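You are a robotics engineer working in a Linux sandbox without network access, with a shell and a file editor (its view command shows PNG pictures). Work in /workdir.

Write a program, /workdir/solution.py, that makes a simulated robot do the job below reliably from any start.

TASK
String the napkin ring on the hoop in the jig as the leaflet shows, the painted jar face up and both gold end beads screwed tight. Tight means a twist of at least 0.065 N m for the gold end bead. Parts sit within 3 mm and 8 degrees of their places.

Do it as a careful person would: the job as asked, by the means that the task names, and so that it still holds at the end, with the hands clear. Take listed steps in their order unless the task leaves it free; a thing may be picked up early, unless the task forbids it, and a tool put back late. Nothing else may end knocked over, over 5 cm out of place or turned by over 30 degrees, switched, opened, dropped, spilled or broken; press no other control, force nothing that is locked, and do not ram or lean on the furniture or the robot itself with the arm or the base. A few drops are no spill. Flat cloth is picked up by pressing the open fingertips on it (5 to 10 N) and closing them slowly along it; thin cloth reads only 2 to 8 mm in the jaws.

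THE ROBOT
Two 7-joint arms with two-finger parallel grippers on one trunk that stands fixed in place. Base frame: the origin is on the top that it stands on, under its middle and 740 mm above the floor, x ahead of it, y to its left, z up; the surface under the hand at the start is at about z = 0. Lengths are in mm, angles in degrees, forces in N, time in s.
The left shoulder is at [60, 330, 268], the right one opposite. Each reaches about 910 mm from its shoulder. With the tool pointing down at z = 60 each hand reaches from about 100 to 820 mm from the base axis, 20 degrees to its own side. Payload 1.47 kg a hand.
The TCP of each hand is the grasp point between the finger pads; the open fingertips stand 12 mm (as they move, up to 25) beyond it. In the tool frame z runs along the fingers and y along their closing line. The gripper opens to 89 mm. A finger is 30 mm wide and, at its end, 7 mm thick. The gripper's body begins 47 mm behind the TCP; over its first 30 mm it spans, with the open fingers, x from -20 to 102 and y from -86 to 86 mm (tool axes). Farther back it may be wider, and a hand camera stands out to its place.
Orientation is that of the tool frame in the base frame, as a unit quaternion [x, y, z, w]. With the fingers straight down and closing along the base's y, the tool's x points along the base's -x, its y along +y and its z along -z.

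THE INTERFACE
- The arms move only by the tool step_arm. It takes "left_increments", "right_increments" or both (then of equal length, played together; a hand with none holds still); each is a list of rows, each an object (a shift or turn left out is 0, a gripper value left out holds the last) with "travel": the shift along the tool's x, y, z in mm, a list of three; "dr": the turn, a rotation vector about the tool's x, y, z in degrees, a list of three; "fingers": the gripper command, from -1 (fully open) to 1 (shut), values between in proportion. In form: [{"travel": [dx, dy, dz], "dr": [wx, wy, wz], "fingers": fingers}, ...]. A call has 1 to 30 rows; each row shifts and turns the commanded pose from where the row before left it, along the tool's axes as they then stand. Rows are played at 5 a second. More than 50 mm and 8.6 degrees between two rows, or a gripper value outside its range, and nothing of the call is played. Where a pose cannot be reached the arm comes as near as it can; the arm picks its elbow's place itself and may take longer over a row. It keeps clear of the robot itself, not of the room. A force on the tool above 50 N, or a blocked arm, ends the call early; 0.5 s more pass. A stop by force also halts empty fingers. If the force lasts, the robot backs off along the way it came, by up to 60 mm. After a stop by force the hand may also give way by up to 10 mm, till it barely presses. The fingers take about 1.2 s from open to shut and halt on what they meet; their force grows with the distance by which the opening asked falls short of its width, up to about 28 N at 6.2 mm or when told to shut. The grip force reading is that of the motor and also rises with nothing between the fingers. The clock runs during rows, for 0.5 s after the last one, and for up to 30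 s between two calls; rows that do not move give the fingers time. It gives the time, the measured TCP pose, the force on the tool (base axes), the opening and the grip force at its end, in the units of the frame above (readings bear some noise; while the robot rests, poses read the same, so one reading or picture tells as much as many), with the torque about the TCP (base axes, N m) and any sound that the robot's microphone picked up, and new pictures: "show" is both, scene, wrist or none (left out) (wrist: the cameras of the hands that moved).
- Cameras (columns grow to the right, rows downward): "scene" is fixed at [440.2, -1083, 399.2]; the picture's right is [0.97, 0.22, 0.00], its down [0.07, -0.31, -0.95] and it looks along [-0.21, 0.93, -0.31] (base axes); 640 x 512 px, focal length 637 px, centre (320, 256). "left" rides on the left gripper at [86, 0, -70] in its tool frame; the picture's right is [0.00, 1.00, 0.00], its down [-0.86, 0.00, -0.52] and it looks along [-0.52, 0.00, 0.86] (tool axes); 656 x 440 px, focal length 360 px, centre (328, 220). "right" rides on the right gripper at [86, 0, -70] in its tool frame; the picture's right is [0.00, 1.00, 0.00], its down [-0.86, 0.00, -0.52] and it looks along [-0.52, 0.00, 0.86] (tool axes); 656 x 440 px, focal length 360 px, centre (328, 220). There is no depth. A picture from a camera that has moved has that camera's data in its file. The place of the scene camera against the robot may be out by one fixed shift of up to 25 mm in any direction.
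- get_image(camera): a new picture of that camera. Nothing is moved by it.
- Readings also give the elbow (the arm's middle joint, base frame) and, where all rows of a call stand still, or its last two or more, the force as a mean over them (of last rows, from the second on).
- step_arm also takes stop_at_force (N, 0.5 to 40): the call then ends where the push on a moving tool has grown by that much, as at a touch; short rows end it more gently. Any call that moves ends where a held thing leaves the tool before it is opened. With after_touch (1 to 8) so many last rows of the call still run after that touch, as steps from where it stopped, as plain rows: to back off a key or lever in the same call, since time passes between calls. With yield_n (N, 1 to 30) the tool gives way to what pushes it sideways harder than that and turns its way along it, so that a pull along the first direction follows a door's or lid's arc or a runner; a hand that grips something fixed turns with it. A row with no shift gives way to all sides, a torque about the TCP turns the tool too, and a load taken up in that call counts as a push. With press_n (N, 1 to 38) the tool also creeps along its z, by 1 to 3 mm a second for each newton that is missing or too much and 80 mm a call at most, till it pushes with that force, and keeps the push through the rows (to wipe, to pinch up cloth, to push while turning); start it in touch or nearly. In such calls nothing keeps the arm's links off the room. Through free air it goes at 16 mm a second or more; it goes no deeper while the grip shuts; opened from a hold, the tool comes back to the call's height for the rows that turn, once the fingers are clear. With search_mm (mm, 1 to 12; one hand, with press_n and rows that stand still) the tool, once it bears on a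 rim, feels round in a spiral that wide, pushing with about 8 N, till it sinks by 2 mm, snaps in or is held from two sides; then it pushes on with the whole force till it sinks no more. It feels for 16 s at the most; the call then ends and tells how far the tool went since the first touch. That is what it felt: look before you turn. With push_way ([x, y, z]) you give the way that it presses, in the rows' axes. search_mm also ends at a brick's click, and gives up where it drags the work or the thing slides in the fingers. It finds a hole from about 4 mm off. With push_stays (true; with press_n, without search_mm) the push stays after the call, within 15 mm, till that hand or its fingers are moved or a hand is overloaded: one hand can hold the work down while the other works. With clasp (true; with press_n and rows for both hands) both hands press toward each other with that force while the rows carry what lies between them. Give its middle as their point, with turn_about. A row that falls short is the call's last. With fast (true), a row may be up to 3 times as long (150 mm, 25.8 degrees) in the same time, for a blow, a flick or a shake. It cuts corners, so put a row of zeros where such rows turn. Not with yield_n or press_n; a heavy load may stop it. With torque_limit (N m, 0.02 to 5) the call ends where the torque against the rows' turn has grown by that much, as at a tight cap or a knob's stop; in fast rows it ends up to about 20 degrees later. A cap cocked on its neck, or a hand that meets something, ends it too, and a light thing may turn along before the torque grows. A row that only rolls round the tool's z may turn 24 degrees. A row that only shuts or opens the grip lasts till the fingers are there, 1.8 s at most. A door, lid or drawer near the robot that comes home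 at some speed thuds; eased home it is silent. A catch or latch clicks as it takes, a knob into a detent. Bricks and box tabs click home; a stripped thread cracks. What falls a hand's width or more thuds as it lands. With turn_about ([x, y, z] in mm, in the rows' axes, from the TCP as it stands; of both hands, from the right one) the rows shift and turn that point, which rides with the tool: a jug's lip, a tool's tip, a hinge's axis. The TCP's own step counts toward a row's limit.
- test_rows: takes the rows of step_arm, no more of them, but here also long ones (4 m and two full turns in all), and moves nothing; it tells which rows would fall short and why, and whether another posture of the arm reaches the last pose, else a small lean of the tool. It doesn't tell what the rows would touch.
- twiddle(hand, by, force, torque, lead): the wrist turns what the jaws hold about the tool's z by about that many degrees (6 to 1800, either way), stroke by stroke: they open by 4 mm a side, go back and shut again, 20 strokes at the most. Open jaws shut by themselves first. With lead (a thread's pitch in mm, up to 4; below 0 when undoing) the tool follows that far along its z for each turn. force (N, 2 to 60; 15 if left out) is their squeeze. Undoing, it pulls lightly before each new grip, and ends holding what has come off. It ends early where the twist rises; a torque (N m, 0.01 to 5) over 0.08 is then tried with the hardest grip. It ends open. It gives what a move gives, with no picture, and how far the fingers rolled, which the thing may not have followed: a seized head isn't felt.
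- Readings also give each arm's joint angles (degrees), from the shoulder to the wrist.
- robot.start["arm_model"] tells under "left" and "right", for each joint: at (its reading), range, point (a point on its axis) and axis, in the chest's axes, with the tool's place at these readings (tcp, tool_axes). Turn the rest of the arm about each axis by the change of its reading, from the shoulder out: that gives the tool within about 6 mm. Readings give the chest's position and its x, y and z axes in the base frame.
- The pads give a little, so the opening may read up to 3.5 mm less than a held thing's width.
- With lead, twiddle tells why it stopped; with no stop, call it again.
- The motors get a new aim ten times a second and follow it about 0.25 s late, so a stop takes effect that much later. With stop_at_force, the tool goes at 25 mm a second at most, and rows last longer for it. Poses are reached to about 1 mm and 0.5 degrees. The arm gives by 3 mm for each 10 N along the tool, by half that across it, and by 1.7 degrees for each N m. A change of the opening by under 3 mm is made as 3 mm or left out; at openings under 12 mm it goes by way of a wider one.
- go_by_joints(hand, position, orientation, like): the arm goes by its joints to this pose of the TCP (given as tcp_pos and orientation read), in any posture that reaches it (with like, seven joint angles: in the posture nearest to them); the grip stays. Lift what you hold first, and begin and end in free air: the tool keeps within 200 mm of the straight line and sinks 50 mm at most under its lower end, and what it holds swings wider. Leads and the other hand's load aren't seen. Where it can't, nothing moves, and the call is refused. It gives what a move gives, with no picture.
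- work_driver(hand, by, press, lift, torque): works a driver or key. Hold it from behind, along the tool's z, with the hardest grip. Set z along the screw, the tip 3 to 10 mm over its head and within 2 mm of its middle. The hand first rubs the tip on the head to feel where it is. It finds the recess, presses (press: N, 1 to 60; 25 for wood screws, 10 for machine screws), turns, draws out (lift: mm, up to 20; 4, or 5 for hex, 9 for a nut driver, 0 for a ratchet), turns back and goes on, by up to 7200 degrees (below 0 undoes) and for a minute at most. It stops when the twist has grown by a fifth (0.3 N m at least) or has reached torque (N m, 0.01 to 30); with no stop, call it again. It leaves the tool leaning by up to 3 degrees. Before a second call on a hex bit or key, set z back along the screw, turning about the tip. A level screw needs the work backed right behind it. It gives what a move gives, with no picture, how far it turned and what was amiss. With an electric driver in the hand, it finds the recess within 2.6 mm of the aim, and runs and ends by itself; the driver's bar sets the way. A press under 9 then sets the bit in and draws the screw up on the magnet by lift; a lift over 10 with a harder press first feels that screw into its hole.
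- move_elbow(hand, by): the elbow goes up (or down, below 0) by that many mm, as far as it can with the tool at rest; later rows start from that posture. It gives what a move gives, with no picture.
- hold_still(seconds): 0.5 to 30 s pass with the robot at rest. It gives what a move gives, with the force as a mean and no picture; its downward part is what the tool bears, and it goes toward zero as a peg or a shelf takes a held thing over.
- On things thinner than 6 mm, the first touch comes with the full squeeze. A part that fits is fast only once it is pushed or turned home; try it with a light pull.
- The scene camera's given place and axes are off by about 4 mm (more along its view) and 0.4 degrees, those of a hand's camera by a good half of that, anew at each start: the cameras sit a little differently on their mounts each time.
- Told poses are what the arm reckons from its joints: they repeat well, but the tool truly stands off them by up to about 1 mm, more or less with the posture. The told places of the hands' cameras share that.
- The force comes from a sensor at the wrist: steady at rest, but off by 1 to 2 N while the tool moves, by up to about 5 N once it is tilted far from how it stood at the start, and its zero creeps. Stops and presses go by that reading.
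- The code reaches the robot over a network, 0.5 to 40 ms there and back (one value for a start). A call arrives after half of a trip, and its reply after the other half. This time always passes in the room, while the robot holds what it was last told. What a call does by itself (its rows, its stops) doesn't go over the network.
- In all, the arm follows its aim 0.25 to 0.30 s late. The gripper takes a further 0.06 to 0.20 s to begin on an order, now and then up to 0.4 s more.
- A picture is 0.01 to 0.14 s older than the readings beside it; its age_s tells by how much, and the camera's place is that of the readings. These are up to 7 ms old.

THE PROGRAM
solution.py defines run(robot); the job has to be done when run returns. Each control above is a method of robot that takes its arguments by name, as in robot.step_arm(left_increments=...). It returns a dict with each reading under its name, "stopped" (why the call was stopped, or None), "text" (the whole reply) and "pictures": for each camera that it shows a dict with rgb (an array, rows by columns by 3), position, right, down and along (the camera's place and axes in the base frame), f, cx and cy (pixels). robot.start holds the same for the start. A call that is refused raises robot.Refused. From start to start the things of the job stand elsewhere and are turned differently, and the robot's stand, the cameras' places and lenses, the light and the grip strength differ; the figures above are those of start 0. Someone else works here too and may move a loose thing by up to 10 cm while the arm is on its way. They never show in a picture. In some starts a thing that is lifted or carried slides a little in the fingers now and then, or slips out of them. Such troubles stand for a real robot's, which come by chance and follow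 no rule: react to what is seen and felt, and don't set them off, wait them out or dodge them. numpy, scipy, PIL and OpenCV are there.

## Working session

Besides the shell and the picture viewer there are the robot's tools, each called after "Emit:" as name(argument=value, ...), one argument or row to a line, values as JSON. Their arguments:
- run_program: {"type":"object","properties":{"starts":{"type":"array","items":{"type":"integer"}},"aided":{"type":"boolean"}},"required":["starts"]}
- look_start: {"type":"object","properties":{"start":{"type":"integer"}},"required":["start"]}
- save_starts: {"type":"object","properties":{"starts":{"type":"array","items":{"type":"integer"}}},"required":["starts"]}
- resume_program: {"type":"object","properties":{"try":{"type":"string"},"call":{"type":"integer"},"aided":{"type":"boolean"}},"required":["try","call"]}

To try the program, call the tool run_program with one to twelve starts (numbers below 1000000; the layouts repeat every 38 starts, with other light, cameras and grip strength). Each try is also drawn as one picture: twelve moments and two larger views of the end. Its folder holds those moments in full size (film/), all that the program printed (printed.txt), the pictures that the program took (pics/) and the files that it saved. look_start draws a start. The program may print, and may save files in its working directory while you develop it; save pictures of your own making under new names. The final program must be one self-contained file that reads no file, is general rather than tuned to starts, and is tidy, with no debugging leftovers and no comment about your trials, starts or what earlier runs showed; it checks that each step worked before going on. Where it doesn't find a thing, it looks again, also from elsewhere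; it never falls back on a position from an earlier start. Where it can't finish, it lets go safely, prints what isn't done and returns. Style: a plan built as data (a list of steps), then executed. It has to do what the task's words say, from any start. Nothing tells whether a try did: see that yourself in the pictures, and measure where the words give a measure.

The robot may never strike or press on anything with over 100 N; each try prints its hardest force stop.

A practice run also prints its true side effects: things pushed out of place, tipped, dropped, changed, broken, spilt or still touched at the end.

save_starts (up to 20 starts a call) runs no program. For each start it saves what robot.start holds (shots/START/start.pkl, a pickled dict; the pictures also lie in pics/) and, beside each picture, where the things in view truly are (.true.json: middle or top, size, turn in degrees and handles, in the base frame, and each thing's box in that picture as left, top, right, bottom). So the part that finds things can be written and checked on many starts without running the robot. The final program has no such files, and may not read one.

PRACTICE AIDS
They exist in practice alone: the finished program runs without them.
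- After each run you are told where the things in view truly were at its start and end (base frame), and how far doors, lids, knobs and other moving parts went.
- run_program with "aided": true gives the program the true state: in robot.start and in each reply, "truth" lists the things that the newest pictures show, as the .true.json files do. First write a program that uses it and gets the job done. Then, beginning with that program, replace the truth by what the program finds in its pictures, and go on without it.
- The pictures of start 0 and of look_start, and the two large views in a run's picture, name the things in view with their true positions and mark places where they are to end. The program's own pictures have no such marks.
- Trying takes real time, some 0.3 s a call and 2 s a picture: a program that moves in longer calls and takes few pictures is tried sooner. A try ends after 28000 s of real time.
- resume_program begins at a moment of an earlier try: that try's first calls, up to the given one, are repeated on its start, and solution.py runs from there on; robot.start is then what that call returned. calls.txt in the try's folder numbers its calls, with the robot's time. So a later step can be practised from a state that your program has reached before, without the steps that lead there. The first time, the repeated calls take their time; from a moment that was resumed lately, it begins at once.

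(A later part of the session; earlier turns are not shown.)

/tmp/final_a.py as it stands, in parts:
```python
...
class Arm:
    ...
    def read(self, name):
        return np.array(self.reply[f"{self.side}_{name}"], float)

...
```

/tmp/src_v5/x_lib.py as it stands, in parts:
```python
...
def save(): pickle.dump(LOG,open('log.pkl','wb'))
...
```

View /workdir/v/e.png

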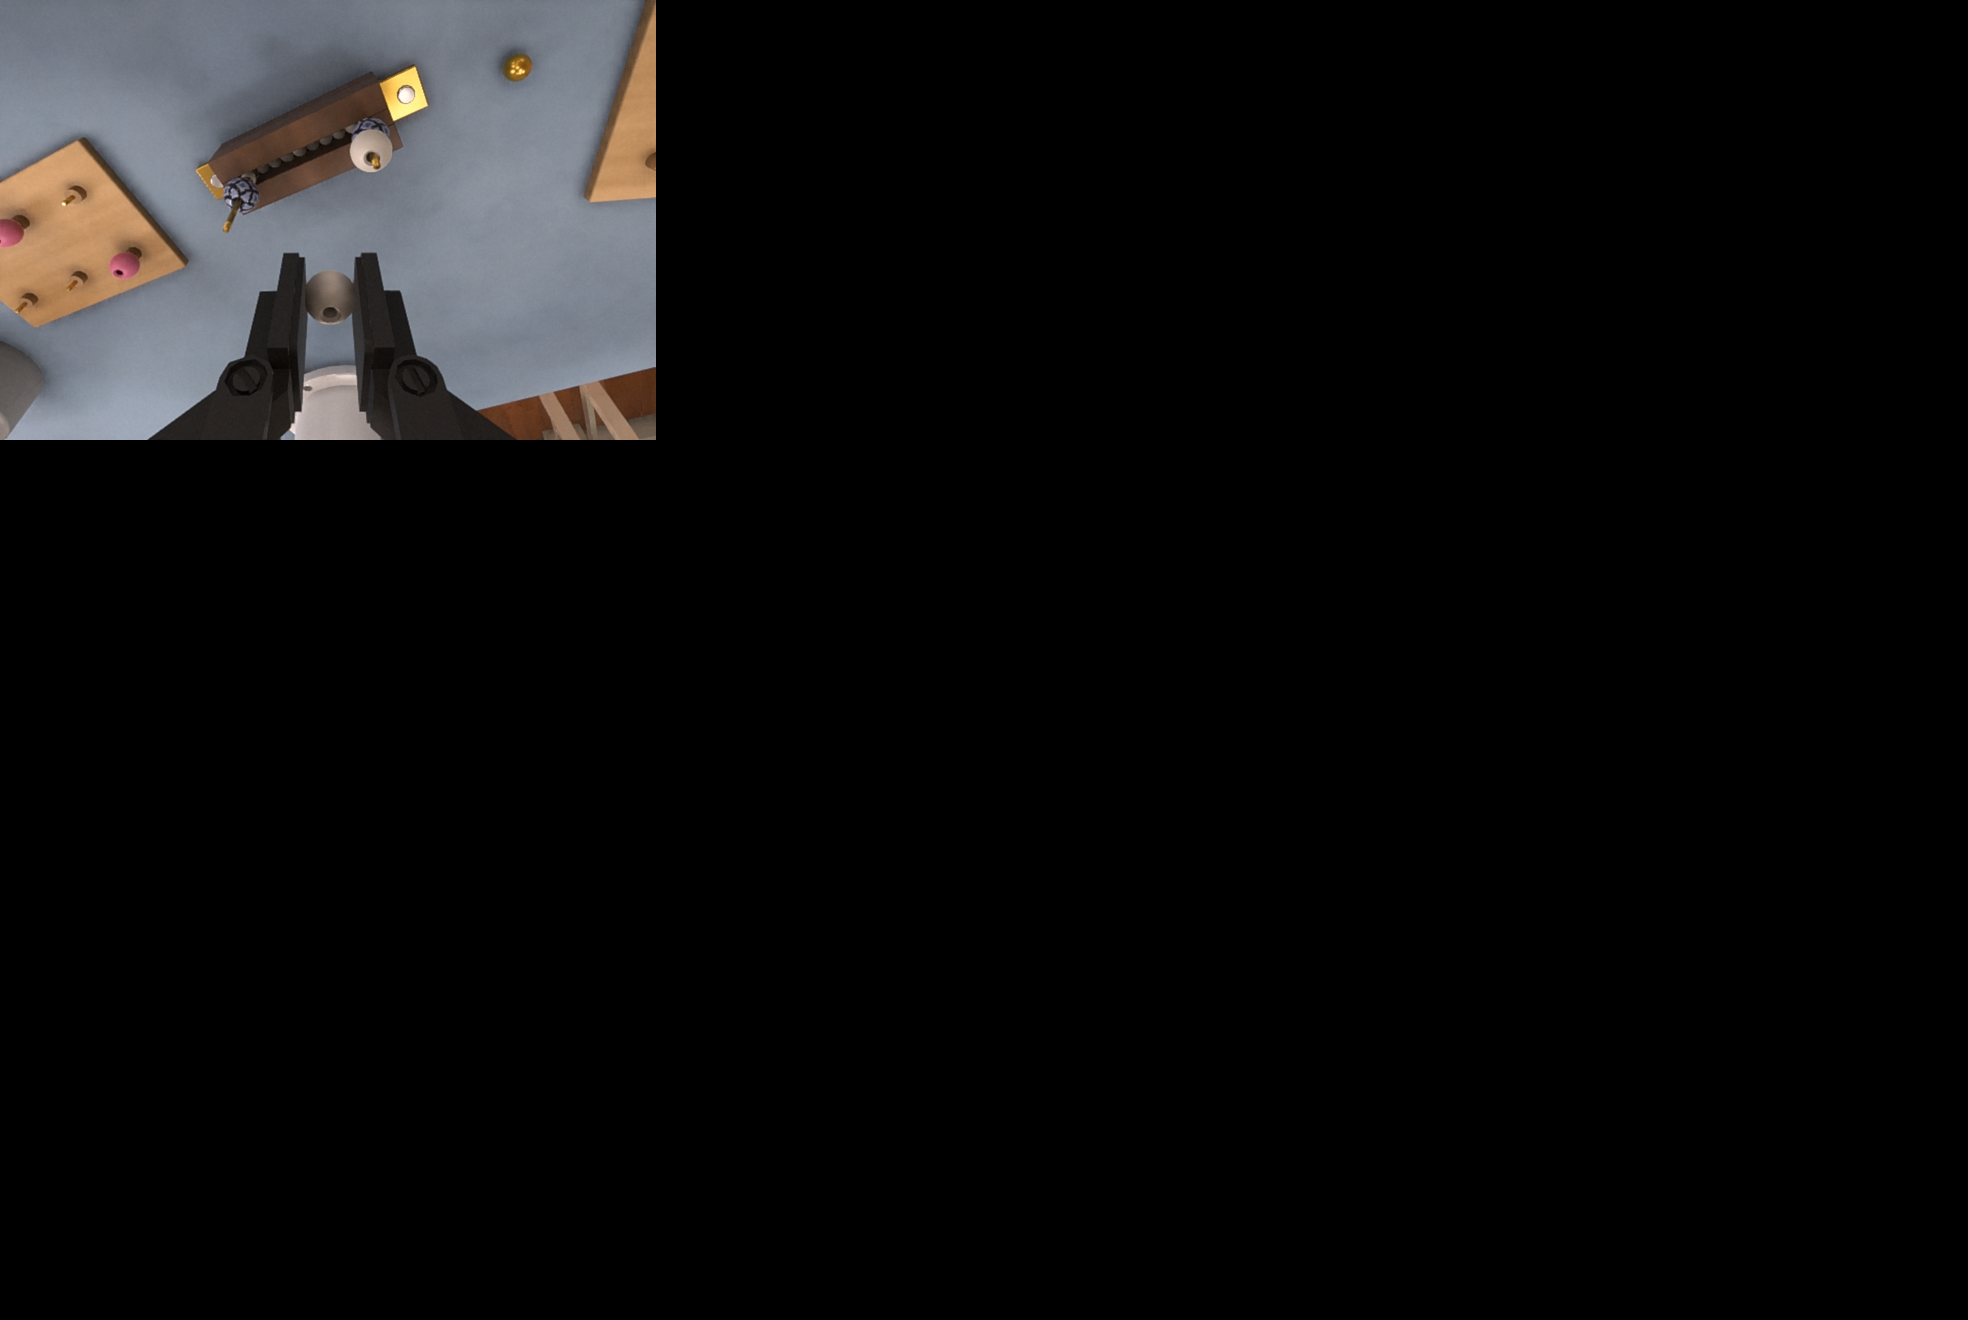

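```bash
cd /workdir && cat src/c1_view.py src/c2_find.py src/c3_close.py
```

```text
# ---------------------------------------------------------------- pictures

CAMERA_AT = np.array([86.0, 0.0, -70.0])
CAMERA_TILT = 31.27
CAMERA_AXES = np.array([[0.0, 1, 0], [-1, 0, 0], [0, 0, 1]]) @ turn("y", CAMERA_TILT)
TABLE_HUE = np.array([-0.14, 0.11])


def sample(image, uv):
    """An image's values at pixel places of any shape; NaN outside it."""
    rows = np.float32(uv - 0.5).reshape(-1, uv.shape[-2], 2)
    values = cv2.remap(image, rows, None, cv2.INTER_LINEAR, borderValue=(np.nan,) * 4)
    return values.reshape(uv.shape[:-1] + image.shape[2:])


class View:
    """A picture with its camera. Its tones are brightness and two hues, as logarithms relative to the table."""

    def __init__(self, picture, at, axes, table=None):
        self.at, self.axes, self.f = at, axes, picture["f"]
        self.middle = np.array([picture["cx"], picture["cy"]])
        self.rgb = np.float32(picture["rgb"])
        r, g, b = np.log(self.rgb + 6).transpose(2, 0, 1)
        tones = np.dstack([0.3 * r + 0.55 * g + 0.15 * b, r - g, b - g])
        self.table = self.table_tone(tones, table)
        self.tones = np.float32(tones - self.table)

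    @staticmethod
    def table_tone(tones, known):
        few = cv2.blur(tones, (5, 5))[::4, ::4].reshape(-1, 3)
        hue = TABLE_HUE if known is None else known[1:]
        for spread in (0.2, 0.12, 0.07) if known is None else (0.1, 0.06):
            like = few[(norm(few[:, 1:] - hue) < spread) & (few[:, 0] > 4.1)]
            if len(like) < 600:
                return np.r_[4.9, TABLE_HUE] if known is None else known
            hue = np.median(like[:, 1:], 0)
        return np.r_[np.percentile(like[:, 0], 60), hue]

    def project(self, points):
        local = (points - self.at) @ self.axes.T
        depth = local[..., 2:]
        return np.where(depth > 20, self.middle + self.f * local[..., :2] / np.maximum(depth, 20), -1e4)

    def at_points(self, points, image=None):
        return sample(self.tones if image is None else image, self.project(points))

    def way_to(self, point):
        return unit(point - self.at)

    def within(self, p, R):
        """The same view, with its camera given in another frame."""
        view = copy.copy(self)
        view.at, view.axes = (self.at - p) @ R, self.axes @ R
        return view

    def facing(self, point):
        """Two unit vectors square to the line of sight to a point."""
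        way = self.way_to(point)
        right = unit(np.cross(self.axes[1], way))
        return np.array([right, np.cross(way, right)])


def hide(views, corners):
    """Blanks the convex body with these corners in the views."""
    for view in views:
        uv = view.project(corners)
        uv = np.int32(np.round(uv[uv[:, 0] > -1e4]))
        if len(uv):
            covered = cv2.fillConvexPoly(np.zeros(view.rgb.shape[:2], np.uint8), cv2.convexHull(uv), 1) > 0
            view.tones[covered] = view.rgb[covered] = np.nan


def find_edges(image, uv, normals, reach, rising=False):
    """How far along each normal the nearest strong edge lies (pixels), and how strong it is."""
    steps = np.arange(-reach - 2, reach + 2.01, 0.25)
    profile = sample(image, uv[:, None] + steps[:, None] * normals[:, None]).reshape(len(uv), len(steps), -1)
    slope = ndimage.gaussian_filter1d(profile, 2.5, axis=1, order=1, truncate=3)[:, 7:-7] * 4
    slope = np.nan_to_num(slope[..., 0] if rising else norm(slope))
    steps, rows = steps[7:-7], np.arange(len(uv))
    peak = 1 + np.argmax((slope * np.exp(-0.4 * (steps / reach) ** 2))[:, 1:-1], 1)
    before, top, after = slope[rows, peak - 1], slope[rows, peak], slope[rows, peak + 1]
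    shift = np.clip(0.5 * (before - after) / np.minimum(before - 2 * top + after, -1e-9), -2, 2)
    return steps[peak] + 0.25 * shift, np.where(np.isnan(profile).any((1, 2)), 0, top)


def fit_outline(outline, images, guess, spread, reaches, weak, rising=False):
    """Fits an outline to the edges in images. outline(x) gives, for each image, the pixel places of
    its points and of points a little further along it. Returns x and the share of points on an edge."""
    x, guess, spread = (np.array(a, float) for a in (guess, guess, spread))
    for reach in reaches:
        targets, normals, weights = [], [], []
        for image, (uv, further) in zip(images, outline(x)):
            normal = unit(further - uv) @ [[0, -1], [1, 0]]
            offset, strength = find_edges(image, uv, normal, reach, rising)
            targets.append(uv + offset[:, None] * normal)
            normals.append(normal)
            weights.append(np.clip(strength / weak - 1, 0, 1))
        targets, normals, weights = map(np.concatenate, (targets, normals, weights))

        def misses(x):
            return np.sum((np.vstack([uv for uv, _ in outline(x)]) - targets) * normals, 1)

        miss = misses(x)
        slopes = np.column_stack([(misses(x + step) - miss) / step.sum() for step in np.diag(spread) * 0.01])
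        change = np.zeros(len(x))
        for width in np.geomspace(reach, 0.15 * reach + 0.2, 8):
            weighted = slopes.T * weights / (1 + ((miss + slopes @ change) / width) ** 2) ** 2
            change = -np.linalg.solve(weighted @ slopes + np.diag(spread ** -2.0),
                                      weighted @ miss + (x - guess) / spread ** 2)
        x = x + change
    return x, np.mean((np.abs(misses(x)) < 0.9) & (weights > 0))


class Mount:
    """How the camera truly sits on the hand, found from where the open fingers show in its pictures."""

    EDGES = np.array([[[15, -52.29, 2], [15, -52.22, 9.5]],
                      [[15, -50.5, 11.05], [15, -47, 11.05]],
                      [[11, -44.4, 10.7], [-10, -44.4, 10.6]],
                      [[-14.06, -44.4, 6], [-14.02, -44.4, -12]]], float)

    def __init__(self):
        self.at, self.axes, self.table, self.known = CAMERA_AT, CAMERA_AXES, None, False

    @staticmethod
    def placed(x):
        return CAMERA_AT + x[:3], CAMERA_AXES @ Rotation.from_rotvec(x[3:], degrees=True).as_matrix()

    def calibrate(self, pictures):
        edges = np.vstack([self.EDGES, self.EDGES[:, ::-1] * [1, -1, 1]])
        points = np.vstack([np.linspace(a, b, 12) for a, b in edges])
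        further = points + np.repeat(unit(edges[:, 1] - edges[:, 0]), 12, 0)
        camera = View(pictures[0], CAMERA_AT, CAMERA_AXES)

        def outline(x):
            camera.at, camera.axes = self.placed(x)
            return [(camera.project(points), camera.project(further))] * len(pictures)

        images = [np.float32(picture["rgb"]).mean(2) for picture in pictures]
        darkest = ndimage.gaussian_filter(np.minimum(np.mean(images, 0), 90), 1.5)
        spread = np.array([3, 3, 3, 0.05, 0.05, 0.2])
        shifts = grid(*[np.arange(-6, 6.1, 1.0)] * 3)
        scores = []
        for shift in shifts:
            uv, ahead = outline(np.r_[shift, 0, 0, 0])[0]
            out = 2.5 * unit(ahead - uv) @ [[0, -1], [1, 0]]
            scores.append(np.nansum(sample(darkest, uv + out) - sample(darkest, uv - out)))
        guess = np.r_[shifts[np.argmax(scores)], 0, 0, 0]
        x, share = fit_outline(outline, images, guess, spread, (4, 2, 1.5), 4.0, rising=True)
        self.at, self.axes = self.placed(x)
        self.known = share > 0.6
        return self.known

    def view(self, picture, p, R, opening):
        view = View(picture, p + R @ self.at, self.axes @ R.T, self.table)
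        self.table = view.table
        for low, high in hand_boxes(opening)[-6:]:
            hide([view], p + grid(*zip(low - 0.4, high + 0.4)) @ R.T)
        return view


# ---------------------------------------------------------------- finding things from above

# Mean and spread of each material's tones.
TONES = {"table": ((-0.1, 0.0, 0.0), (0.45, 0.045, 0.045)),
         "floor": ((-0.2, 0.60, -0.45), (0.6, 0.15, 0.15)),
         "wood": ((-0.05, 0.33, -0.43), (0.3, 0.06, 0.07)),
         "jig": ((-0.58, 0.35, -0.30), (0.2, 0.06, 0.06)),
         "brass": ((0.15, 0.25, -0.65), (0.4, 0.10, 0.20)),
         "ink": ((-0.15, 0.08, 0.22), (0.3, 0.06, 0.16)),
         "white": ((0.28, 0.16, -0.16), (0.18, 0.05, 0.045)),
         "blue": ((-0.52, 0.07, 0.09), (0.2, 0.045, 0.05)),
         "gold": ((-0.22, 0.31, -0.88), (0.3, 0.08, 0.22)),
         "pink": ((-0.2, 0.70, 0.10), (0.25, 0.10, 0.08))}
RADIUS = {"blue": 9.0, "white": 9.0, "pink": 9.0, "gold": 7.0}
AREA = np.array([[-60.0, -660.0], [980.0, 660.0]])
POSTS = np.array([[-35.0, 0.0, 81.0], [35.0, 0.0, 81.0]])
STAND = np.array([[x, y, z] for x in (-210, 210) for y, z in ((-96.5, 0), (96.5, 0), (38.5, 265))], float)
BOARDS = {"bead board": ((75, 52), grid([-50, 0, 50], [-26, 26], [0])),
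          "medallion board": ((60, 62), grid([-35, 35], [-27, 27], [0]))}


def likeness(tones, *kinds, slack=(1, 1, 1)):
    """From 0 to 1: how well tones match the best of these materials."""
    misses = [(tones - np.float32(mean)) ** 2 @ np.float32(np.multiply(spread, slack) ** -2)
              for mean, spread in map(TONES.get, kinds)]
    return np.nan_to_num(np.exp(-0.2 * np.min(misses, 0)))


def patch(x, y, hollow=(0, 0)):
    """Points that fill a rectangle, given by its half sides, but for a hollow in its middle."""
    points = grid(np.arange(1 - x, x, 2), np.arange(1 - y, y, 2))
    return points[(np.abs(points) > hollow).any(1)]


def disc(radius, hollow=0.0):
    points = grid(*[np.arange(-int(radius), radius + 0.1)] * 2)
    return points[(norm(points) <= radius) & (norm(points) >= hollow)]


class Chart:
    """Maps of the table top, merged from several views."""

    def __init__(self, views, step, area=AREA):
        self.views, self.step, self.corner = views, step, area[0]
        xs, ys = (np.arange(low, high, step) for low, high in area.T)
        self.points = grid(xs, ys, [0]).reshape(len(xs), len(ys), 3)
        self.layers = {}

    def tones(self, z):
        """What the views show at height z, on average."""
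        if z not in self.layers:
            shown = np.array([view.at_points(self.points + z * UP) for view in self.views])
            count = np.float32(np.sum(~np.isnan(shown), 0))
            self.layers[z] = np.nansum(shown, 0) / np.where(count > 0, count, np.nan)
        return self.layers[z]

    def map(self, z, *kinds):
        return likeness(self.tones(z), *kinds)

    def solid(self, z):
        """Where no view sees through height z to the table or the floor."""
        shown = np.array([view.at_points(self.points + z * UP) for view in self.views])
        return (1 - likeness(shown, "table", "floor").max(0)) * ~np.isnan(shown[..., 0]).all(0)

    def mean(self, image, points, yaw=0.0):
        """At every place, a map's mean over a pattern of points round it."""
        cells = points @ turn("z", yaw)[:2, :2].T / self.step
        half = int(np.abs(cells).max()) + 1
        kernel = np.histogram2d(*cells.T, bins=[np.arange(-half - 0.5, half + 1)] * 2)[0]
        return cv2.filter2D(image, -1, kernel / len(points), borderType=cv2.BORDER_CONSTANT)

    def peak(self, score):
        return self.points[np.unravel_index(np.argmax(score), score.shape)].copy(), score.max()

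    def match(self, parts, yaws):
        """The place and turn at which a thing's parts (map, points, weight) fit best, and how well."""
        def best(yaw):
            at, score = self.peak(sum(weight * self.mean(image, points, yaw) for image, points, weight in parts))
            return Frame(at, yaw), score

        coarse = max(map(best, yaws), key=lambda found: found[1])[0].yaw
        return max(map(best, coarse + np.linspace(-0.6, 0.6, 7) * (yaws[1] - yaws[0])), key=lambda found: found[1])

    def inside(self, frame, x, y):
        return (np.abs(frame.local(self.points)[..., :2]) < [x, y]).all(-1)


def find_stand(views):
    chart = Chart(views, 5.0)
    low, high = chart.solid(0), chart.solid(240)
    rim = patch(230, 116, (212, 98))
    return chart.match([(low, patch(210, 96), 1), (low, patch(210, 10) - [0, 86], 0.5),
                        (low, rim[rim[:, 1] < 0], -1), (high, patch(205, 6) + [0, 30], 0.5)], np.arange(0, 360, 6))


def find_jig(chart):
    dark, brass = chart.map(28, "jig"), chart.map(2, "brass")
    plates = np.vstack([patch(8, 11) + [x, 0] for x in (-61, 61)])
    return chart.match([(dark, patch(49, 18), 1), (dark, patch(65, 34, (55, 24)), -1), (brass, plates, 0.7)],
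                       np.arange(0, 180, 6))


def fit_board(views, board, x, y):
    """A board's place, made exact by its outline: the foot of the sides that face a camera, the top of the others."""
    out = np.repeat(ring(4), 12, 0)
    along = np.cross(UP, out)
    points = (out + along * np.tile(np.linspace(-0.9, 0.9, 12), 4)[:, None]) * [x, y, 0]

    def outline(place):
        frame, outlines = Frame(np.r_[place[:2], 0], place[2]), []
        for view in views:
            edge = points + np.outer(np.sum(out * (frame.local(view.at) - points), 1) < 0, 8 * UP)
            outlines.append((view.project(frame.place(edge)), view.project(frame.place(edge + along))))
        return outlines

    guess = np.r_[board.at[:2], board.yaw]
    place, _ = fit_outline(outline, [view.rgb for view in views], guess, (4, 4, 4), (5, 3, 2), 4)
    return Frame(np.r_[place[:2], 0], place[2])


def find_boards(chart):
    wood, table, found = chart.map(8, "wood"), chart.map(8, "table"), {}
    while len(found) < len(BOARDS):
        fits = {name: chart.match([(wood, patch(x, y), 0.5), (wood - table, patch(x, y, (x - 8, y - 8)), 0.25),
                                   (table - wood, patch(x + 8, y + 8, (x, y)), 0.25)], np.arange(0, 180, 6))
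                for name, ((x, y), _) in BOARDS.items() if name not in found}
        name = max(fits, key=lambda name: fits[name][1])
        found[name] = fits[name]
        wood = np.where(chart.inside(fits[name][0], *BOARDS[name][0]), 0, wood)
    return found


def find_table(chart):
    """A map of how far inside the table's edges each place lies, and points of its bare top well inside them."""
    bare = chart.mean(chart.map(0, "table"), disc(15)) > 0.5
    labels, _ = ndimage.label(bare)
    top = np.argwhere(labels == 1 + np.argmax(np.bincount(labels.ravel())[1:]))
    inside = cv2.fillConvexPoly(np.zeros(bare.shape, np.uint8), cv2.convexHull(np.int32(top[:, ::-1])), 1)
    depth = ndimage.distance_transform_edt(np.pad(inside, 1))[1:-1, 1:-1] * chart.step
    return depth, chart.points[::9, ::9][((depth > 100) & ndimage.binary_erosion(bare, iterations=12))[::9, ::9]]


def find_medallion(chart):
    eyelets = np.vstack([disc(7) + [x, 0] for x in (-35, 35)])
    fits = []
    for z in (24, 13, 4):
        white, ink = chart.map(z, "white"), chart.map(z, "ink")
        gold = likeness(chart.tones(z), "gold", slack=(3, 2, 1)) - chart.map(z, "wood", "table")
        frame, score = chart.match([(ink, disc(14), 1), (white, disc(25, 20), 1), (white + ink, disc(38, 31), -1),
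                                    (gold, eyelets, 0.5)], np.arange(0, 180, 10))
        fits.append((Frame(frame.at + z * UP, frame.yaw), score))
    return max(fits, key=lambda found: found[1])


def find_beads(chart, kind, taken):
    """Likely places of beads of a kind, with their scores, best first; none within the mask taken."""
    radius, heights, scores = RADIUS[kind], (7, 15, 22), []
    around = [disc(3.5) + way[:2] * (radius + 7) for way in ring(8)]
    for z in heights:
        tones = chart.tones(z)
        like = likeness(cv2.GaussianBlur(tones, (3, 3), 1), kind)
        alike, ground = (np.sort([chart.mean(image, side) for side in around], 0)
                         for image in (like, likeness(tones, "table", "wood")))
        scores.append((chart.mean(like, disc(radius - 2)) - alike[-2]) * np.clip(2 * ground[3:6].mean(0), 0, 1))
    score, found = np.where(taken, 0, np.max(scores, 0)), []
    while score.max() > 0.1 and len(found) < 5:
        at, value = chart.peak(score)
        here = norm(chart.points - at)
        found.append((at + heights[np.argmax(np.array(scores)[:, here == 0])] * UP, value))
        score[here < 1.7 * radius] = 0
    return found


# ---------------------------------------------------------------- measuring things from near by

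WAYS = all_ways(1500)
SHADE = (4, 1.6, 1.6)
MARKS = {"blue": 8.8, "white": 7.4, "gold": 5.1}  # how far from a bead's middle its pattern or its hole shows
CLEAR_BALL = {"blue": 0.45, "white": 0.7, "gold": 0.7}  # the least scores at which a bead counts as seen
CLEAR_HOLE = {"blue": 0.1, "white": 0.2, "gold": 0.38}
EYELETS = POSTS * [1, 1, 0]
THICKNESS = 4.2


def ball_map(view, kind, guess):
    """For a square facing the camera round a guess, half a mm a cell: how well a bead's colour and rim show there."""
    radius, steps = RADIUS[kind], np.arange(-32, 32.1, 0.5)
    square = guess + grid(steps, steps).reshape(len(steps), -1, 2) @ view.facing(guess)
    cells = grid(steps, steps)[:, ::-1].reshape(len(steps), -1, 2) * 2 + len(steps) / 2
    rgb = cv2.GaussianBlur(view.at_points(square, view.rgb), (3, 3), 0.7)
    like = likeness(cv2.GaussianBlur(view.at_points(square), (11, 11), 2.5), kind, slack=SHADE)
    colour = rim = 0
    for way in ring(40)[:, :2] * 2:
        inner, outer, beyond = (sample(rgb, cells + way * (radius + r)) for r in (-0.7, 0.7, 2.1))
        rim += np.nan_to_num(np.tanh(norm(outer - inner) / 30) - 0.7 * np.tanh(norm(beyond - outer) / 30))
        colour += np.nan_to_num(sample(like, cells + way * radius * 0.6) - sample(like, cells + way * (radius + 3)))
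    return np.float32(0.7 * colour + rim) / 40


def spot_ball(views, kind, guess, reach):
    """Where, within reach of a guess, the views best show a bead of this kind, and how clearly (1 is clear enough)."""
    maps, best = [ball_map(view, kind, guess) for view in views], guess
    for span in (np.array(reach), np.minimum(reach, 1.5)):
        places = best + grid(*[np.linspace(-r, r, 2 * int(np.clip(r, 5, 15)) + 1) for r in span])
        shown = 0
        for view, image in zip(views, maps):
            sight = places - view.at
            flat = sight * (norm(guess - view.at) / (sight @ view.way_to(guess)))[:, None] @ view.facing(guess).T
            shown += np.nan_to_num(sample(image, flat[:, ::-1] * 2 + len(image) / 2)) / len(views)
        index = np.argmax(shown - 0.003 * norm(places - guess))
        best = places[index]
    return best, shown[index] / CLEAR_BALL[kind]


def fit_ball(views, kind, guess, spread):
    """A bead's middle from its outline in the views, and the share of the outline that shows."""
    circle = ring(48)[:, :2]

    def outline(at):
        rims = [view.project(at + RADIUS[kind] * circle @ view.facing(at)) for view in views]
        return [(rim, np.roll(rim, -1, 0) - np.roll(rim, 1, 0) + rim) for rim in rims]

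    return fit_outline(outline, [view.rgb for view in views], guess, spread, (2, 1.5), 2.5)


def surface(view, kind, at):
    """A bead's brightness, less its slow changes, in each of WAYS, and how squarely the view shows each."""
    way = view.way_to(at)
    centre = fit_ball([view], kind, spot_ball([view], kind, at, (2, 2, 2))[0], (1, 1, 1))[0]
    centre -= way * ((centre - at) @ way)
    light = view.at_points(centre + MARKS[kind] * WAYS)[:, 0]
    weight = np.clip((WAYS @ -way - 0.3) / 0.3, 0, 1) * ~np.isnan(light)
    light = np.nan_to_num(light)
    light = np.minimum(light, np.percentile(light[weight > 0], 50 if kind == "gold" else 90))
    near = np.exp(7 * (WAYS @ WAYS.T)) * weight
    return light - near @ light / near.sum(1), weight


def find_hole(surfaces, kind):
    """The way that a bead's hole opens, and how clearly it shows: as a dark spot, or as the blue lattice's axis."""
    cosines = np.clip(WAYS @ WAYS.T, -1, 1)
    light, weight = sum(a * b for a, b in surfaces), sum(b for _, b in surfaces)
    if kind == "blue":
        east = unit(np.cross(UP, WAYS))
        around = np.exp(5j * np.arctan2(np.cross(WAYS, east) @ WAYS.T, east @ WAYS.T))
        across, band = 6.3 * np.arcsin(cosines), np.abs(cosines) < 0.93
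        waves = [(band * np.cos(n * across) * around ** n) @ light / weight.sum() for n in (1, 2)]
        spins = np.exp(2j * np.pi * np.arange(24) / 24)
        score = -np.real(np.outer(waves[0], spins) + np.outer(waves[1], spins ** 2)).min(1)
    else:
        cap = (cosines if kind == "gold" else np.abs(cosines)) > np.cos(1.5 / MARKS[kind])
        score = -(cap @ light) / (cap @ weight + 0.5 * cap.sum(1) / (1 + (kind != "gold")))
    return WAYS[np.argmax(score)], score.max() / CLEAR_HOLE[kind]


def spot_post(views, guess, low):
    """Where the views best show a post's tip, judged by its stretch above the height low, and how clearly."""
    stretch = np.outer(np.linspace(low, 79, 10) - guess[2], UP)
    images = [np.dstack([cv2.GaussianBlur(view.rgb, (3, 3), 0.6), view.tones[..., 2]]) for view in views]
    best = guess
    for steps in (np.arange(-6, 6.1, 0.3), np.arange(-0.5, 0.51, 0.05)):
        places, score = best + grid(steps, steps, [0]), 0
        for view, image in zip(views, images):
            side = unit(np.cross(UP, view.way_to(guess)))
            shown = {s: view.at_points(places[:, None] + stretch + s * side, image)
                     for s in (-2.7, -1.9, -1.1, 1.1, 1.9, 2.7)}
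            for way in (-1, 1):
                inner, outer, beyond = (shown[way * s] for s in (1.1, 1.9, 2.7))
                across, outside = outer - inner, beyond - outer
                edge = np.tanh(norm(across[..., :3]) / 40) - 0.7 * np.tanh(norm(outside[..., :3]) / 40)
                brass = np.tanh(3 * across[..., 3])
                score += np.nan_to_num(edge + brass).mean(1) / (4 * len(views))
        index = np.argmax(score - 0.004 * norm(places - guess) ** 2)
        best = places[index]
    return best, score[index]


def placed(x):
    """The point and the axes that six numbers stand for: x, y, z, roll, pitch, yaw."""
    return x[:3], turn("z", x[5]) @ turn("y", x[4]) @ turn("x", x[3])


def medallion_outline(views, x):
    """Where the painted face and the eyelets show when the middle of the medallion's top is placed at x."""
    at, axes = placed(x)
    face, arc = ring(48), ring(24)[ring(24)[:, 0] > -0.6]
    points = np.vstack([face * [25.45, 27.45, 0], EYELETS[0] - 7.25 * arc, EYELETS[1] + 7.25 * arc])
    out = np.vstack([face, -arc, arc])
    along, outlines = 0.3 * np.cross(UP, out), []
    for view in views:
        wall = (np.sum(out * ((view.at - at) @ axes - points), 1) > 0) & (np.arange(len(out)) >= len(face))
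        edge = points - np.outer(wall, THICKNESS * UP)
        outlines.append((view.project(at + edge @ axes.T), view.project(at + (edge + along) @ axes.T)))
    return outlines


def fit_medallion(views, guess, spread, changes):
    """The medallion's place as six numbers, tried from a guess with each change, and the share of its outline."""
    def fit(start, reaches):
        return fit_outline(lambda x: medallion_outline(views, x), [view.rgb for view in views],
                           start, spread, reaches, 2.5)

    best, _ = max((fit(guess + change, (7, 4, 2)) for change in changes), key=lambda found: found[1])
    return fit(best, (2, 1.5))
```

```bash
cd /workdir && cat src/d_arm.py src/z_dev.py
```

```text
# ---------------------------------------------------------------- moving an arm

LEG = np.array([30, 30, 40, 30, 45, 45, 70])  # the most that each joint turns in one move
SWEEP = np.array([11, 11, 6, 9, 4, 5, 2])  # about how far a degree of each joint moves the arm
REST = np.array([-110, 8, 60, 62, 0, 110, 0.0])  # a posture that leaves the other arm most room
TUCKED = np.array([0, -30, 0, 125, 0, 85, 0])  # a posture with the hand high and drawn in
CARE = [(20, 0.15), (8, 0.03)]  # margins for a route, and how fast they are to be gained from a tight end


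def find_route(start, goal, spare, somewhere):
    """Postures from start to goal with spare(q) > 0 all along the straight moves between them, or None.
    Two trees of ways grow from the ends, toward each other and toward postures drawn by somewhere()."""
    def advance(a, b):
        """The share of the way from a to b that is free."""
        length, done, step = np.abs(b - a) @ SWEEP, 0, 8
        while done < length:
            room = spare(a + (b - a) * min((done + step) / length, 1))
            if room < 0:
                return done / length
            done, step = done + step, 8 + min(room, 25)
        return 1

    def grow(tree, target):
        way = min(tree, key=lambda way: np.abs(way[-1] - target) @ SWEEP)
        share = advance(way[-1], target)
        if share > 0:
            tree.append(way + [target if share == 1 else way[-1] + 0.75 * share * (target - way[-1])])
        return share

    def tauten(route):
        """Leaves out the corners that aren't needed, and draws the others toward the straight line."""
        for share in (0.5, 0.5, 0.25, 0.25):
            taut = route[:1]
            for corner, after in zip(route[1:], route[2:]):
                if advance(taut[-1], after) < 1:
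                    drawn = corner + share * ((taut[-1] + after) / 2 - corner)
                    taut.append(drawn if advance(taut[-1], drawn) == 1 and advance(drawn, after) == 1 else corner)
            route = taut + route[-1:]
        return route

    trees = [[start]], [[goal]]
    for turns in range(160):
        first, second = trees[turns % 2], trees[1 - turns % 2]
        if (turns == 0 or grow(first, somewhere()) > 0) and grow(second, first[-1][-1]) == 1:
            return tauten(trees[0][-1] + trees[1][-1][-2::-1])
    return None


class Arm:
    """One arm: free moves by its joints round the obstacles, short moves in straight lines."""

    def __init__(self, robot, side, room):
        self.robot, self.side, self.room = robot, side, room
        self.sign = 1 if side == "left" else -1
        self.kinematics = Kinematics(robot.start, side)
        self.reply = robot.start
        self.aim = self.pose()
        self.load = np.zeros((0, 2, 3))
        self.mount = Mount()
        self.other, self.ready, self.parked = None, False, False
        self.barred, self.mishaps, self.chance = [], [], np.random.default_rng(0)

    def read(self, name):
        return np.array(self.reply[f"{self.side}_{name}"], float)

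    def pose(self):
        return self.read("tcp_pos"), Rotation.from_quat(self.read("orientation")).as_matrix()

    def joints(self):
        return self.read("joint angles")

    def opening(self):
        return float(self.read("gripper_width"))

    def boxes(self, opening=None):
        return np.vstack([hand_boxes(self.opening() if opening is None else opening), self.load])

    def column(self):
        """The stand under the shoulder, with the margin that the robot keeps from it."""
        foot = self.kinematics.shoulder * [1, 1, 0]
        return np.vstack([balls(foot + [[16, 0, 52], [16, 0, 72]], 70), rod(foot + 120 * UP, foot + 200 * UP, 72),
                          balls(foot + 10 * UP, 66)])

    def body(self, q):
        """The whole arm in a posture, as an obstacle to the other one."""
        p, R = self.kinematics.forward(q)
        hand = balls(p + np.array([[0, 0, -30], [40, 0, -90]]) @ R.T, 90)
        return np.vstack([self.column(), self.kinematics.links(q) + [0, 0, 0, 8], hand])

    def obstacles(self, without=()):
        """What the arm must keep clear of, with the other one at its rest."""
        return np.vstack([self.room.cloud(without), self.other.body(REST if self.other.ready else self.other.joints())])

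    def hand_gap(self, p, R, boxes, cloud, level):
        return hand_gap(np.vstack([cloud, self.column()]), p, R, boxes, level)

    def is_barred(self, q):
        """Whether a posture is close to one that the robot has refused."""
        return any(np.abs(q - barred).max() < min(12, 0.7 * np.abs(self.joints() - barred).max() + 0.1)
                   for barred in self.barred)

    def link_gap(self, q, cloud, boxes):
        """The least distance of the links from obstacles and the table, and of wrist and hand from the shoulder."""
        links = self.kinematics.links(q)
        root, *_, fork, wrist = np.split(links, np.cumsum([len(link) for link in LINKS[:-1]]))
        return min(ball_gap(links, cloud), (links[:, 2] - links[:, 3]).min(), ball_gap(fork[2:], root),
                   ball_gap(wrist, root) - 40, hand_gap(root, *self.kinematics.forward(q), boxes)[0])

    def posture(self, p, R, like=None, opening=OPEN):
        """The easiest posture for a pose that keeps the links clear, and its strain."""
        options = self.kinematics.inverse(p, R)
        strain = self.kinematics.strain(options)
        cost = strain if like is None else strain + (norm(options - like) / 40) ** 2
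        cloud, boxes = self.obstacles(), hand_boxes(opening)
        for i in np.argsort(cost)[:40]:
            if strain[i] < 13 and not self.is_barred(options[i]) and self.link_gap(options[i], cloud, boxes) > 8:
                return options[i], strain[i]
        return None, np.inf

    def effort(self, poses, opening, without=()):
        """How awkward and how tight it is to take the hand through these poses; infinite where it can't be done."""
        cloud, boxes = self.obstacles(without), hand_boxes(opening)
        gap, height = np.min([self.hand_gap(p, R, boxes, cloud, 0) for p, R in poses], 0)
        if gap < -1 or height < 0:
            return np.inf
        last, worst = None, 0
        for p, R in poses:
            q, strain = self.posture(p, R, last, opening)
            if q is None or last is not None and np.abs(q - last)[[1, 3, 4, 5, 6]].max() > 50:
                return np.inf
            last, worst = q, max(worst, strain)
        span = norm((poses[0][0] - self.kinematics.shoulder)[:2])
        tightness = 12 / max(gap, 1.5) + 10 * max(1.5 - gap, 0)
        return worst + tightness + ((span - 400) / 300) ** 2 + 5 * self.mishaps_near(*poses[0])

    def mishaps_near(self, p, R):
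        return sum(norm(p - at) < 60 and angle(R[:, 0], axes[:, 0]) < 25 for at, axes in self.mishaps)

    def gap(self, q, cloud, boxes):
        p, R = self.kinematics.forward(q)
        return min(*self.hand_gap(p, R, boxes, cloud, self.room.level), self.link_gap(q, cloud, boxes) + 6)

    def route(self, goal):
        """Postures from here to the goal, between which straight moves of the joints are clear."""
        start, cloud, boxes = self.joints(), self.obstacles(), self.boxes()
        ends = [(self.kinematics.forward(q)[0], self.gap(q, cloud, boxes) - 1.5) for q in (start, goal)]
        if ends[1][1] < -0.5:
            raise Trouble("there is no room for the hand")

        def spare(q, margin, slope):
            p = self.kinematics.forward(q)[0]
            needed = min(margin, *(gap + slope * norm(p - end) for end, gap in ends))
            return -1 if self.is_barred(q) else self.gap(q, cloud, boxes) - needed

        def somewhere():
            between = start + self.chance.choice([0, 1, self.chance.random()]) * (goal - start)
            drawn = between + self.chance.random() * (TUCKED - between) * [0, 1, 1, 1, 1, 1, 0]
            return np.clip(drawn + self.chance.normal(0, 0.5 * LEG), *(self.kinematics.range + [6, -6]).T)

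        for margin, slope in CARE:
            route = find_route(start, goal, functools.partial(spare, margin=margin, slope=slope), somewhere)
            if route:
                return route
        raise Trouble("there is no clear way for the arm")

    def take_posture(self, q):
        """Moves the joints straight to a posture; tells whether the tool got there."""
        p, R = self.kinematics.forward(q)
        self.parked = False
        self.reply = self.robot.go_by_joints(hand=self.side, position=p.tolist(), like=q.tolist(),
                                             orientation=Rotation.from_matrix(R).as_quat().tolist())
        arrived = not self.reply["stopped"] and norm(self.pose()[0] - p) < 4
        self.aim = (p, R) if arrived else self.pose()
        return arrived

    def check_blocked(self, before):
        """Where a link has met something, goes back to the posture before, and shuns that place from then on."""
        if "blocked" in str(self.reply["stopped"]):
            self.room.stale = True
            self.aim = self.pose()
            self.barred.append(self.joints())
            self.mishaps.append(self.aim)
            with suppress(self.robot.Refused):
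                self.take_posture(before)
            raise Trouble("the arm has met something")

    def leg(self, q):
        """One short move of the joints. A posture that the robot refuses or shuns isn't tried again."""
        before = self.joints()
        try:
            arrived = self.take_posture(q)
        except self.robot.Refused:
            self.barred.append(q)
            return False
        self.check_blocked(before)
        if not arrived:
            self.room.stale = True
            raise Trouble(f"the arm was held up ({self.reply['stopped']})")
        astray = norm(self.kinematics.links(self.joints()) - self.kinematics.links(q))[len(LINKS[0]):].max() > 45
        if astray:
            self.barred.append(q)
        return not astray

    def spread(self, opening):
        """Sets the opening of the empty hand, first drawing it back to where the fingers have room for that."""
        boxes = np.vstack([hand_boxes(width) for width in np.linspace(opening, self.opening(), 5)])
        cloud, here = self.obstacles(), self.joints()
        if abs(opening - self.opening()) > 2 and self.gap(here, cloud, boxes) < 5:
            p, R = self.aim
            drawn = (self.posture(p + way, R, here)[0] for way in (-70 * R[:, 2], 80 * UP, 160 * UP))
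            self.travel(next((q for q in drawn if q is not None and self.gap(q, cloud, boxes) > 5), REST))
        self.fingers(opening)

    def travel(self, goal, opening=None):
        """Goes to a posture through free air, in legs so short that the robot keeps to the route."""
        if goal is not REST:
            self.other.park()
        if opening:
            self.spread(opening)
        for _ in range(6):
            try:
                path = self.route(goal)
            except Trouble:
                self.mishaps.append(self.kinematics.forward(goal))
                raise
            if all(self.leg(q) for a, b in zip(path, path[1:])
                   for q in np.linspace(a, b, int(np.max(np.abs(b - a) / LEG)) + 2)[1:]):
                return
        self.mishaps.append(self.kinematics.forward(goal))
        raise Trouble("the robot refuses the way")

    def go(self, p, R, opening=None):
        q, _ = self.posture(p, R, opening=opening or self.opening())
        if q is None:
            raise Trouble("the pose is out of reach")
        self.travel(q, opening)

    def park(self):
        if not self.parked:
            self.travel(REST)
            self.ready = self.parked = True

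    def rows(self, stops, pace):
        """Rows that shift the aim through the given points, by at most pace mm a row."""
        (p, R), rows = self.aim, []
        for stop in stops:
            count = int(np.ceil(norm(stop - p) / pace)) or 1
            rows += [{"travel": ((stop - p) @ R / count).tolist()} for _ in range(count)]
            p = stop
        return rows

    def step(self, rows, **options):
        """Plays rows; tells whether they were stopped."""
        self.parked, before = False, self.joints()
        for first in range(0, len(rows), 30):
            self.reply = self.robot.step_arm(**{f"{self.side}_increments": rows[first:first + 30]}, **options)
            self.check_blocked(before)
            if self.reply["stopped"]:
                return True
        return False

    def shift(self, *stops, pace=20.0, **options):
        """Moves in straight lines without turning; tells whether a touch ended the move."""
        start, R = self.aim
        touched = self.step(self.rows(stops, pace), **options)
        end, here = stops[-1], self.pose()[0]
        if touched or norm(here - end) > 4:
            way = unit(end - start)
            on_line = start + way * ((here - start) @ way)
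            end = on_line if norm(on_line - here) < 2.5 else here
        self.aim = (end, R)
        return touched

    def glide(self, *stops, **options):
        """Moves in straight lines that have to be free."""
        if self.shift(*stops, **options) or norm(self.aim[0] - stops[-1]) > 4:
            raise Trouble(f"the hand was held up ({self.reply['stopped']})")

    def feel(self, stop, pace=1.0):
        """Creeps toward a point; tells whether it touched something on the way."""
        return self.shift(stop, pace=pace, stop_at_force=3)

    def swing(self, goal, pace=6.0, about=(0, 0, 0), **options):
        """Turns the hand to other axes, about a point of the tool frame; tells whether that was stopped."""
        p, R = self.aim
        twist = Rotation.from_matrix(R.T @ goal).as_rotvec(degrees=True)
        count = int(np.ceil(norm(twist) / pace - 1e-6)) or 1
        stopped = self.step([{"dr": (twist / count).tolist()}] * count, turn_about=list(about), **options)
        if stopped:
            done = Rotation.from_matrix(R.T @ self.pose()[1]).as_rotvec() @ unit(twist)
            goal = R @ Rotation.from_rotvec(done * unit(twist)).as_matrix()
        self.aim = (p + (R - goal) @ about, goal)
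        return stopped

    def fingers(self, opening):
        """Sets the opening; zero squeezes what is between the pads."""
        if opening == 0 or abs(opening - self.opening()) > 2:
            self.step([{"fingers": float(np.clip(1 - 2 * opening / OPEN, -1, 1))}, {}])

    def weight(self):
        """The downward pull on the hand at rest, from the sensor's own zero."""
        self.reply = self.robot.hold_still(seconds=0.6)
        return -self.read("wrist_force")[2]

    def picture(self):
        return self.robot.get_image(camera=self.side)["pictures"][self.side]

    def look(self):
        return self.mount.view(self.picture(), *self.pose(), self.opening())


import pickle, time, traceback, functools
np.set_printoptions(suppress=True,linewidth=220,precision=2)
LOG=[]; LAST=[{}]; MOVES=[]; TAG=['']; TRUTH=[[]]; OUT=open('dev.txt','w'); DEPTH=[0]; NOW=[0]; CALLS=[0]
def say(*a): print('%5.0f #%d'%(NOW[0],CALLS[0]),' '*DEPTH[0],*a,file=OUT,flush=True)
def brief(x):
    if isinstance(x,Part): return f"{x.kind}{x.at.round(1)}"+('' if x.hole is None else f" tilt {tilt(x.kind,x.hole):.0f} az {heading(x.hole):.0f}")+(f" yaw {x.yaw:.1f}" if x.yaw else '')
    if isinstance(x,Hold): return f"Hold({brief(x.part)} {x.arm.side} {brief(x.R)} at{x.at.round(1)} then {x.lean} {'direct' if x.goal is not None else 'RESTAGE'})"
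    if isinstance(x,Arm): return x.side
    if isinstance(x,View): return f"v{x.n}"
    if isinstance(x,np.ndarray) and x.shape==(3,3): return f"y{heading(np.cross(x[:,1],UP)):.0f}/l{np.degrees(np.arctan2(x[2,0],-x[2,2])):.0f}"
    if isinstance(x,np.ndarray): return str(x) if x.size<8 else '..'
    if isinstance(x,(list,tuple)): return '('+' '.join(map(brief,x))+')' if len(x)<9 else '..'
    if isinstance(x,(float,np.floating)): return '%.2f'%x
    if isinstance(x,Bench): return ''
    return str(x)
def _picture(self):
    r=self.robot.get_image(camera=self.side); pic=r['pictures'][self.side]
    small=dict(pic); small['rgb']=cv2.imencode('.png',pic['rgb'])[1]
    LOG.append(dict(tag=TAG[0],side=self.side,pic=small,pose=self.pose(),opening=self.opening(),truth=r.get('truth'),mount=self.mount,t=self.reply['t']))
    TRUTH[0]=r.get('truth') or []
    return pic
Arm.picture=_picture
_look=Arm.look
def look(self):
    v=_look(self); v.n=len(LOG)-1; return v
Arm.look=look
def near_truth(p,k=1):
    T=sorted(TRUTH[0],key=lambda t:norm(np.subtract(t['centre'],p)))[:k]
    return ' TRUE '+'; '.join(f"{t['name'][:9]} {[int(c) for c in t['centre']]} y{t['yaw']:.0f} t{t['tilt']}" for t in T) if T else ''
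def trace(owner,name,enter=False,extra=None,quiet=False):
    f=owner[name] if isinstance(owner,dict) else getattr(owner,name)
    @functools.wraps(f)
    def g(*a,**k):
        if HUSH[0]: return f(*a,**k)
        args=' '.join(map(brief,a))
        if enter: say('>',name,args); old=TAG[0]; TAG[0]=name+' '+args
        DEPTH[0]+=enter; HUSH[0]+=quiet
        try: r=f(*a,**k)
        except Trouble as e:
            say('!!',name,e); raise
        finally:
            DEPTH[0]-=enter; HUSH[0]-=quiet
            if enter: TAG[0]=old
        if not enter or r is not None or extra: say('<' if enter else '=',name,'' if enter or quiet else args,'->',brief(r) if name!='surface' else '',extra(r,*a) if extra else '')
        return r
    if isinstance(owner,dict): owner[name]=g
    else: setattr(owner,name,g)
HUSH=[0]; G=globals()
def state(r,arm,*a): return f"p{arm.pose()[0]} F{arm.read('wrist_force')} Mz{arm.read('moment')[2]:.3f} w{arm.opening()} {arm.reply['stopped'] or ''}"
for n in ('spot_ball','fit_ball','spot_post'): trace(G,n)
trace(G,'fit_medallion',extra=lambda r,*a:near_truth(r[0][:3]))
trace(G,'find_hole',quiet=True,extra=lambda r,s,k:f"tilt {tilt(k,r[0]):.0f}")
_surface=surface
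def surface(*a):
    HUSH[0]+=1
    try: return _surface(*a)
    finally: HUSH[0]-=1
trace(Arm,'feel',extra=state); trace(Arm,'weight'); trace(Arm,'swing',extra=lambda r,arm,*a:brief(arm.pose()[1])+' '+state(r,arm))
trace(Job,'survey',True,extra=lambda r,j:' | '.join(brief(p) for p in j.parts)+f" jig {j.jig}")
trace(Job,'inspect',True,extra=lambda r,j,b:brief(b)+near_truth(b.at))
trace(Job,'inspect_medallion',True)
trace(Job,'take',True,extra=lambda r,j,h:state(r,h.arm)+f" at{h.at}")
trace(Job,'find_post',True,extra=lambda r,*a:near_truth(r,0))
trace(Job,'threaded',True,extra=lambda r,j,k,p:near_truth(np.r_[j.tips[p][:2],SEAT[k]])+near_truth(j.jig.at+46*UP))
for n in ('put_down','set_out','thread','mount','on_hoop','tighten','lower','get_ready','capped','stand_back'): trace(Job,n,True)
for s in PLAN:
    s.action=getattr(Job,s.action.__name__); s.check=s.check and getattr(Job,s.check.__name__)
_leg=Arm.leg
def leg(s,q):
    q0=s.joints(); r=_leg(s,q); d=np.abs(s.joints()-q).max()
    if not r and np.abs(s.joints()-q0).max()>0.5: say('   ## DEVIATED',s.side,q0.round(),'->',q.round(),'got',s.joints().round())
    return r
Arm.leg=leg
_route=Arm.route
def route(s,g):
    t=time.process_time()
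    try: return _route(s,g)
    except Trouble as e: p,R=s.kinematics.forward(g); say('   ## NOWAY',e,s.side,s.joints().round(),'->',g.round(),p.round(),brief(R)); raise
Arm.route=route
class Spy:
    def __init__(s,r): s.r=r
    def __getattr__(s,n):
        f=getattr(s.r,n)
        if n in('start','Refused'): return f
        def g(**k):
            try: r=f(**k)
            except s.r.Refused as e:
                say('   ## REFUSED',k.get('hand'),np.round(LAST[0].get(str(k.get('hand'))+'_joint angles',0)),'->',np.round(k.get('like',0)),np.round(k.get('position',0)),'w',LAST[0].get(str(k.get('hand'))+'_gripper_width'),str(e)[:60]); raise
            CALLS[0]+=1; NOW[0]=r.get('t',NOW[0])
            if 'left_joint angles' in r: LAST[0]=r
            if n=='go_by_joints': MOVES.append((NOW[0],k,{x:r[x] for x in r if 'joint' in x or 'width' in x}))
            odd=[l for l in r['text'].split('\n') if any(w in l.lower() for w in('sound','heard','thud','crack','short','leaves','left the','click'))]
            if odd or (r.get('stopped') and not k.get('stop_at_force') and not k.get('torque_limit')): say('   ##',n,r.get('stopped'),odd)
            return r
        return g
_run=run
def run(robot):
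    t0=time.time()
    import threading,os; w=threading.Timer(3600,lambda:os._exit(3)); w.daemon=True; w.start()
    try: _run(Spy(robot))
    except Exception: say(traceback.format_exc()); raise
    finally:
        say('END cpu %.0f real %.0f pics %d'%(time.process_time(),time.time()-t0,len(LOG)))
        for e in LOG: m=e['mount']; e['mount']=(m.at,m.axes,m.table)
        pickle.dump(LOG,open('log.pkl','wb')); pickle.dump(MOVES,open('moves.pkl','wb'))
```

```bash
cd /workdir && python3 -c "
from PIL import Image, ImageDraw
import glob,os,json
fs=sorted(f for f in glob.glob('runs/039_start380/pics/*.png') if 374<=int(os.path.basename(f)[:3])<=440)[:12]
W=Image.new('RGB',(656*3,440*4))
for i,f in enumerate(fs):
    im=Image.open(f).convert('RGB'); ImageDraw.Draw(im).text((5,5),os.path.basename(f),fill='red'); W.paste(im,(656*(i%3),440*(i//3)))
W.save('v/e.png'); print(fs)
print(open(fs[0][:-3]+'json').read())
"
```

```text
['runs/039_start380/pics/374_right.png', 'runs/039_start380/pics/381_right.png', 'runs/039_start380/pics/388_right.png', 'runs/039_start380/pics/397_right.png', 'runs/039_start380/pics/399_right.png', 'runs/039_start380/pics/401_right.png', 'runs/039_start380/pics/403_right.png', 'runs/039_start380/pics/405_right.png', 'runs/039_start380/pics/415_right.png', 'runs/039_start380/pics/417_right.png', 'runs/039_start380/pics/420_right.png', 'runs/039_start380/pics/423_right.png']
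{"position": [439.3, -420.1, 161.7], "right": [-0.8656, -0.5007, 0.0016], "down": [-0.4989, 0.8628, 0.0823], "along": [-0.0426, 0.0704, -0.9966], "f": 360.2, "cx": 328.0, "cy": 220.0, "age_s": 0.052}
```

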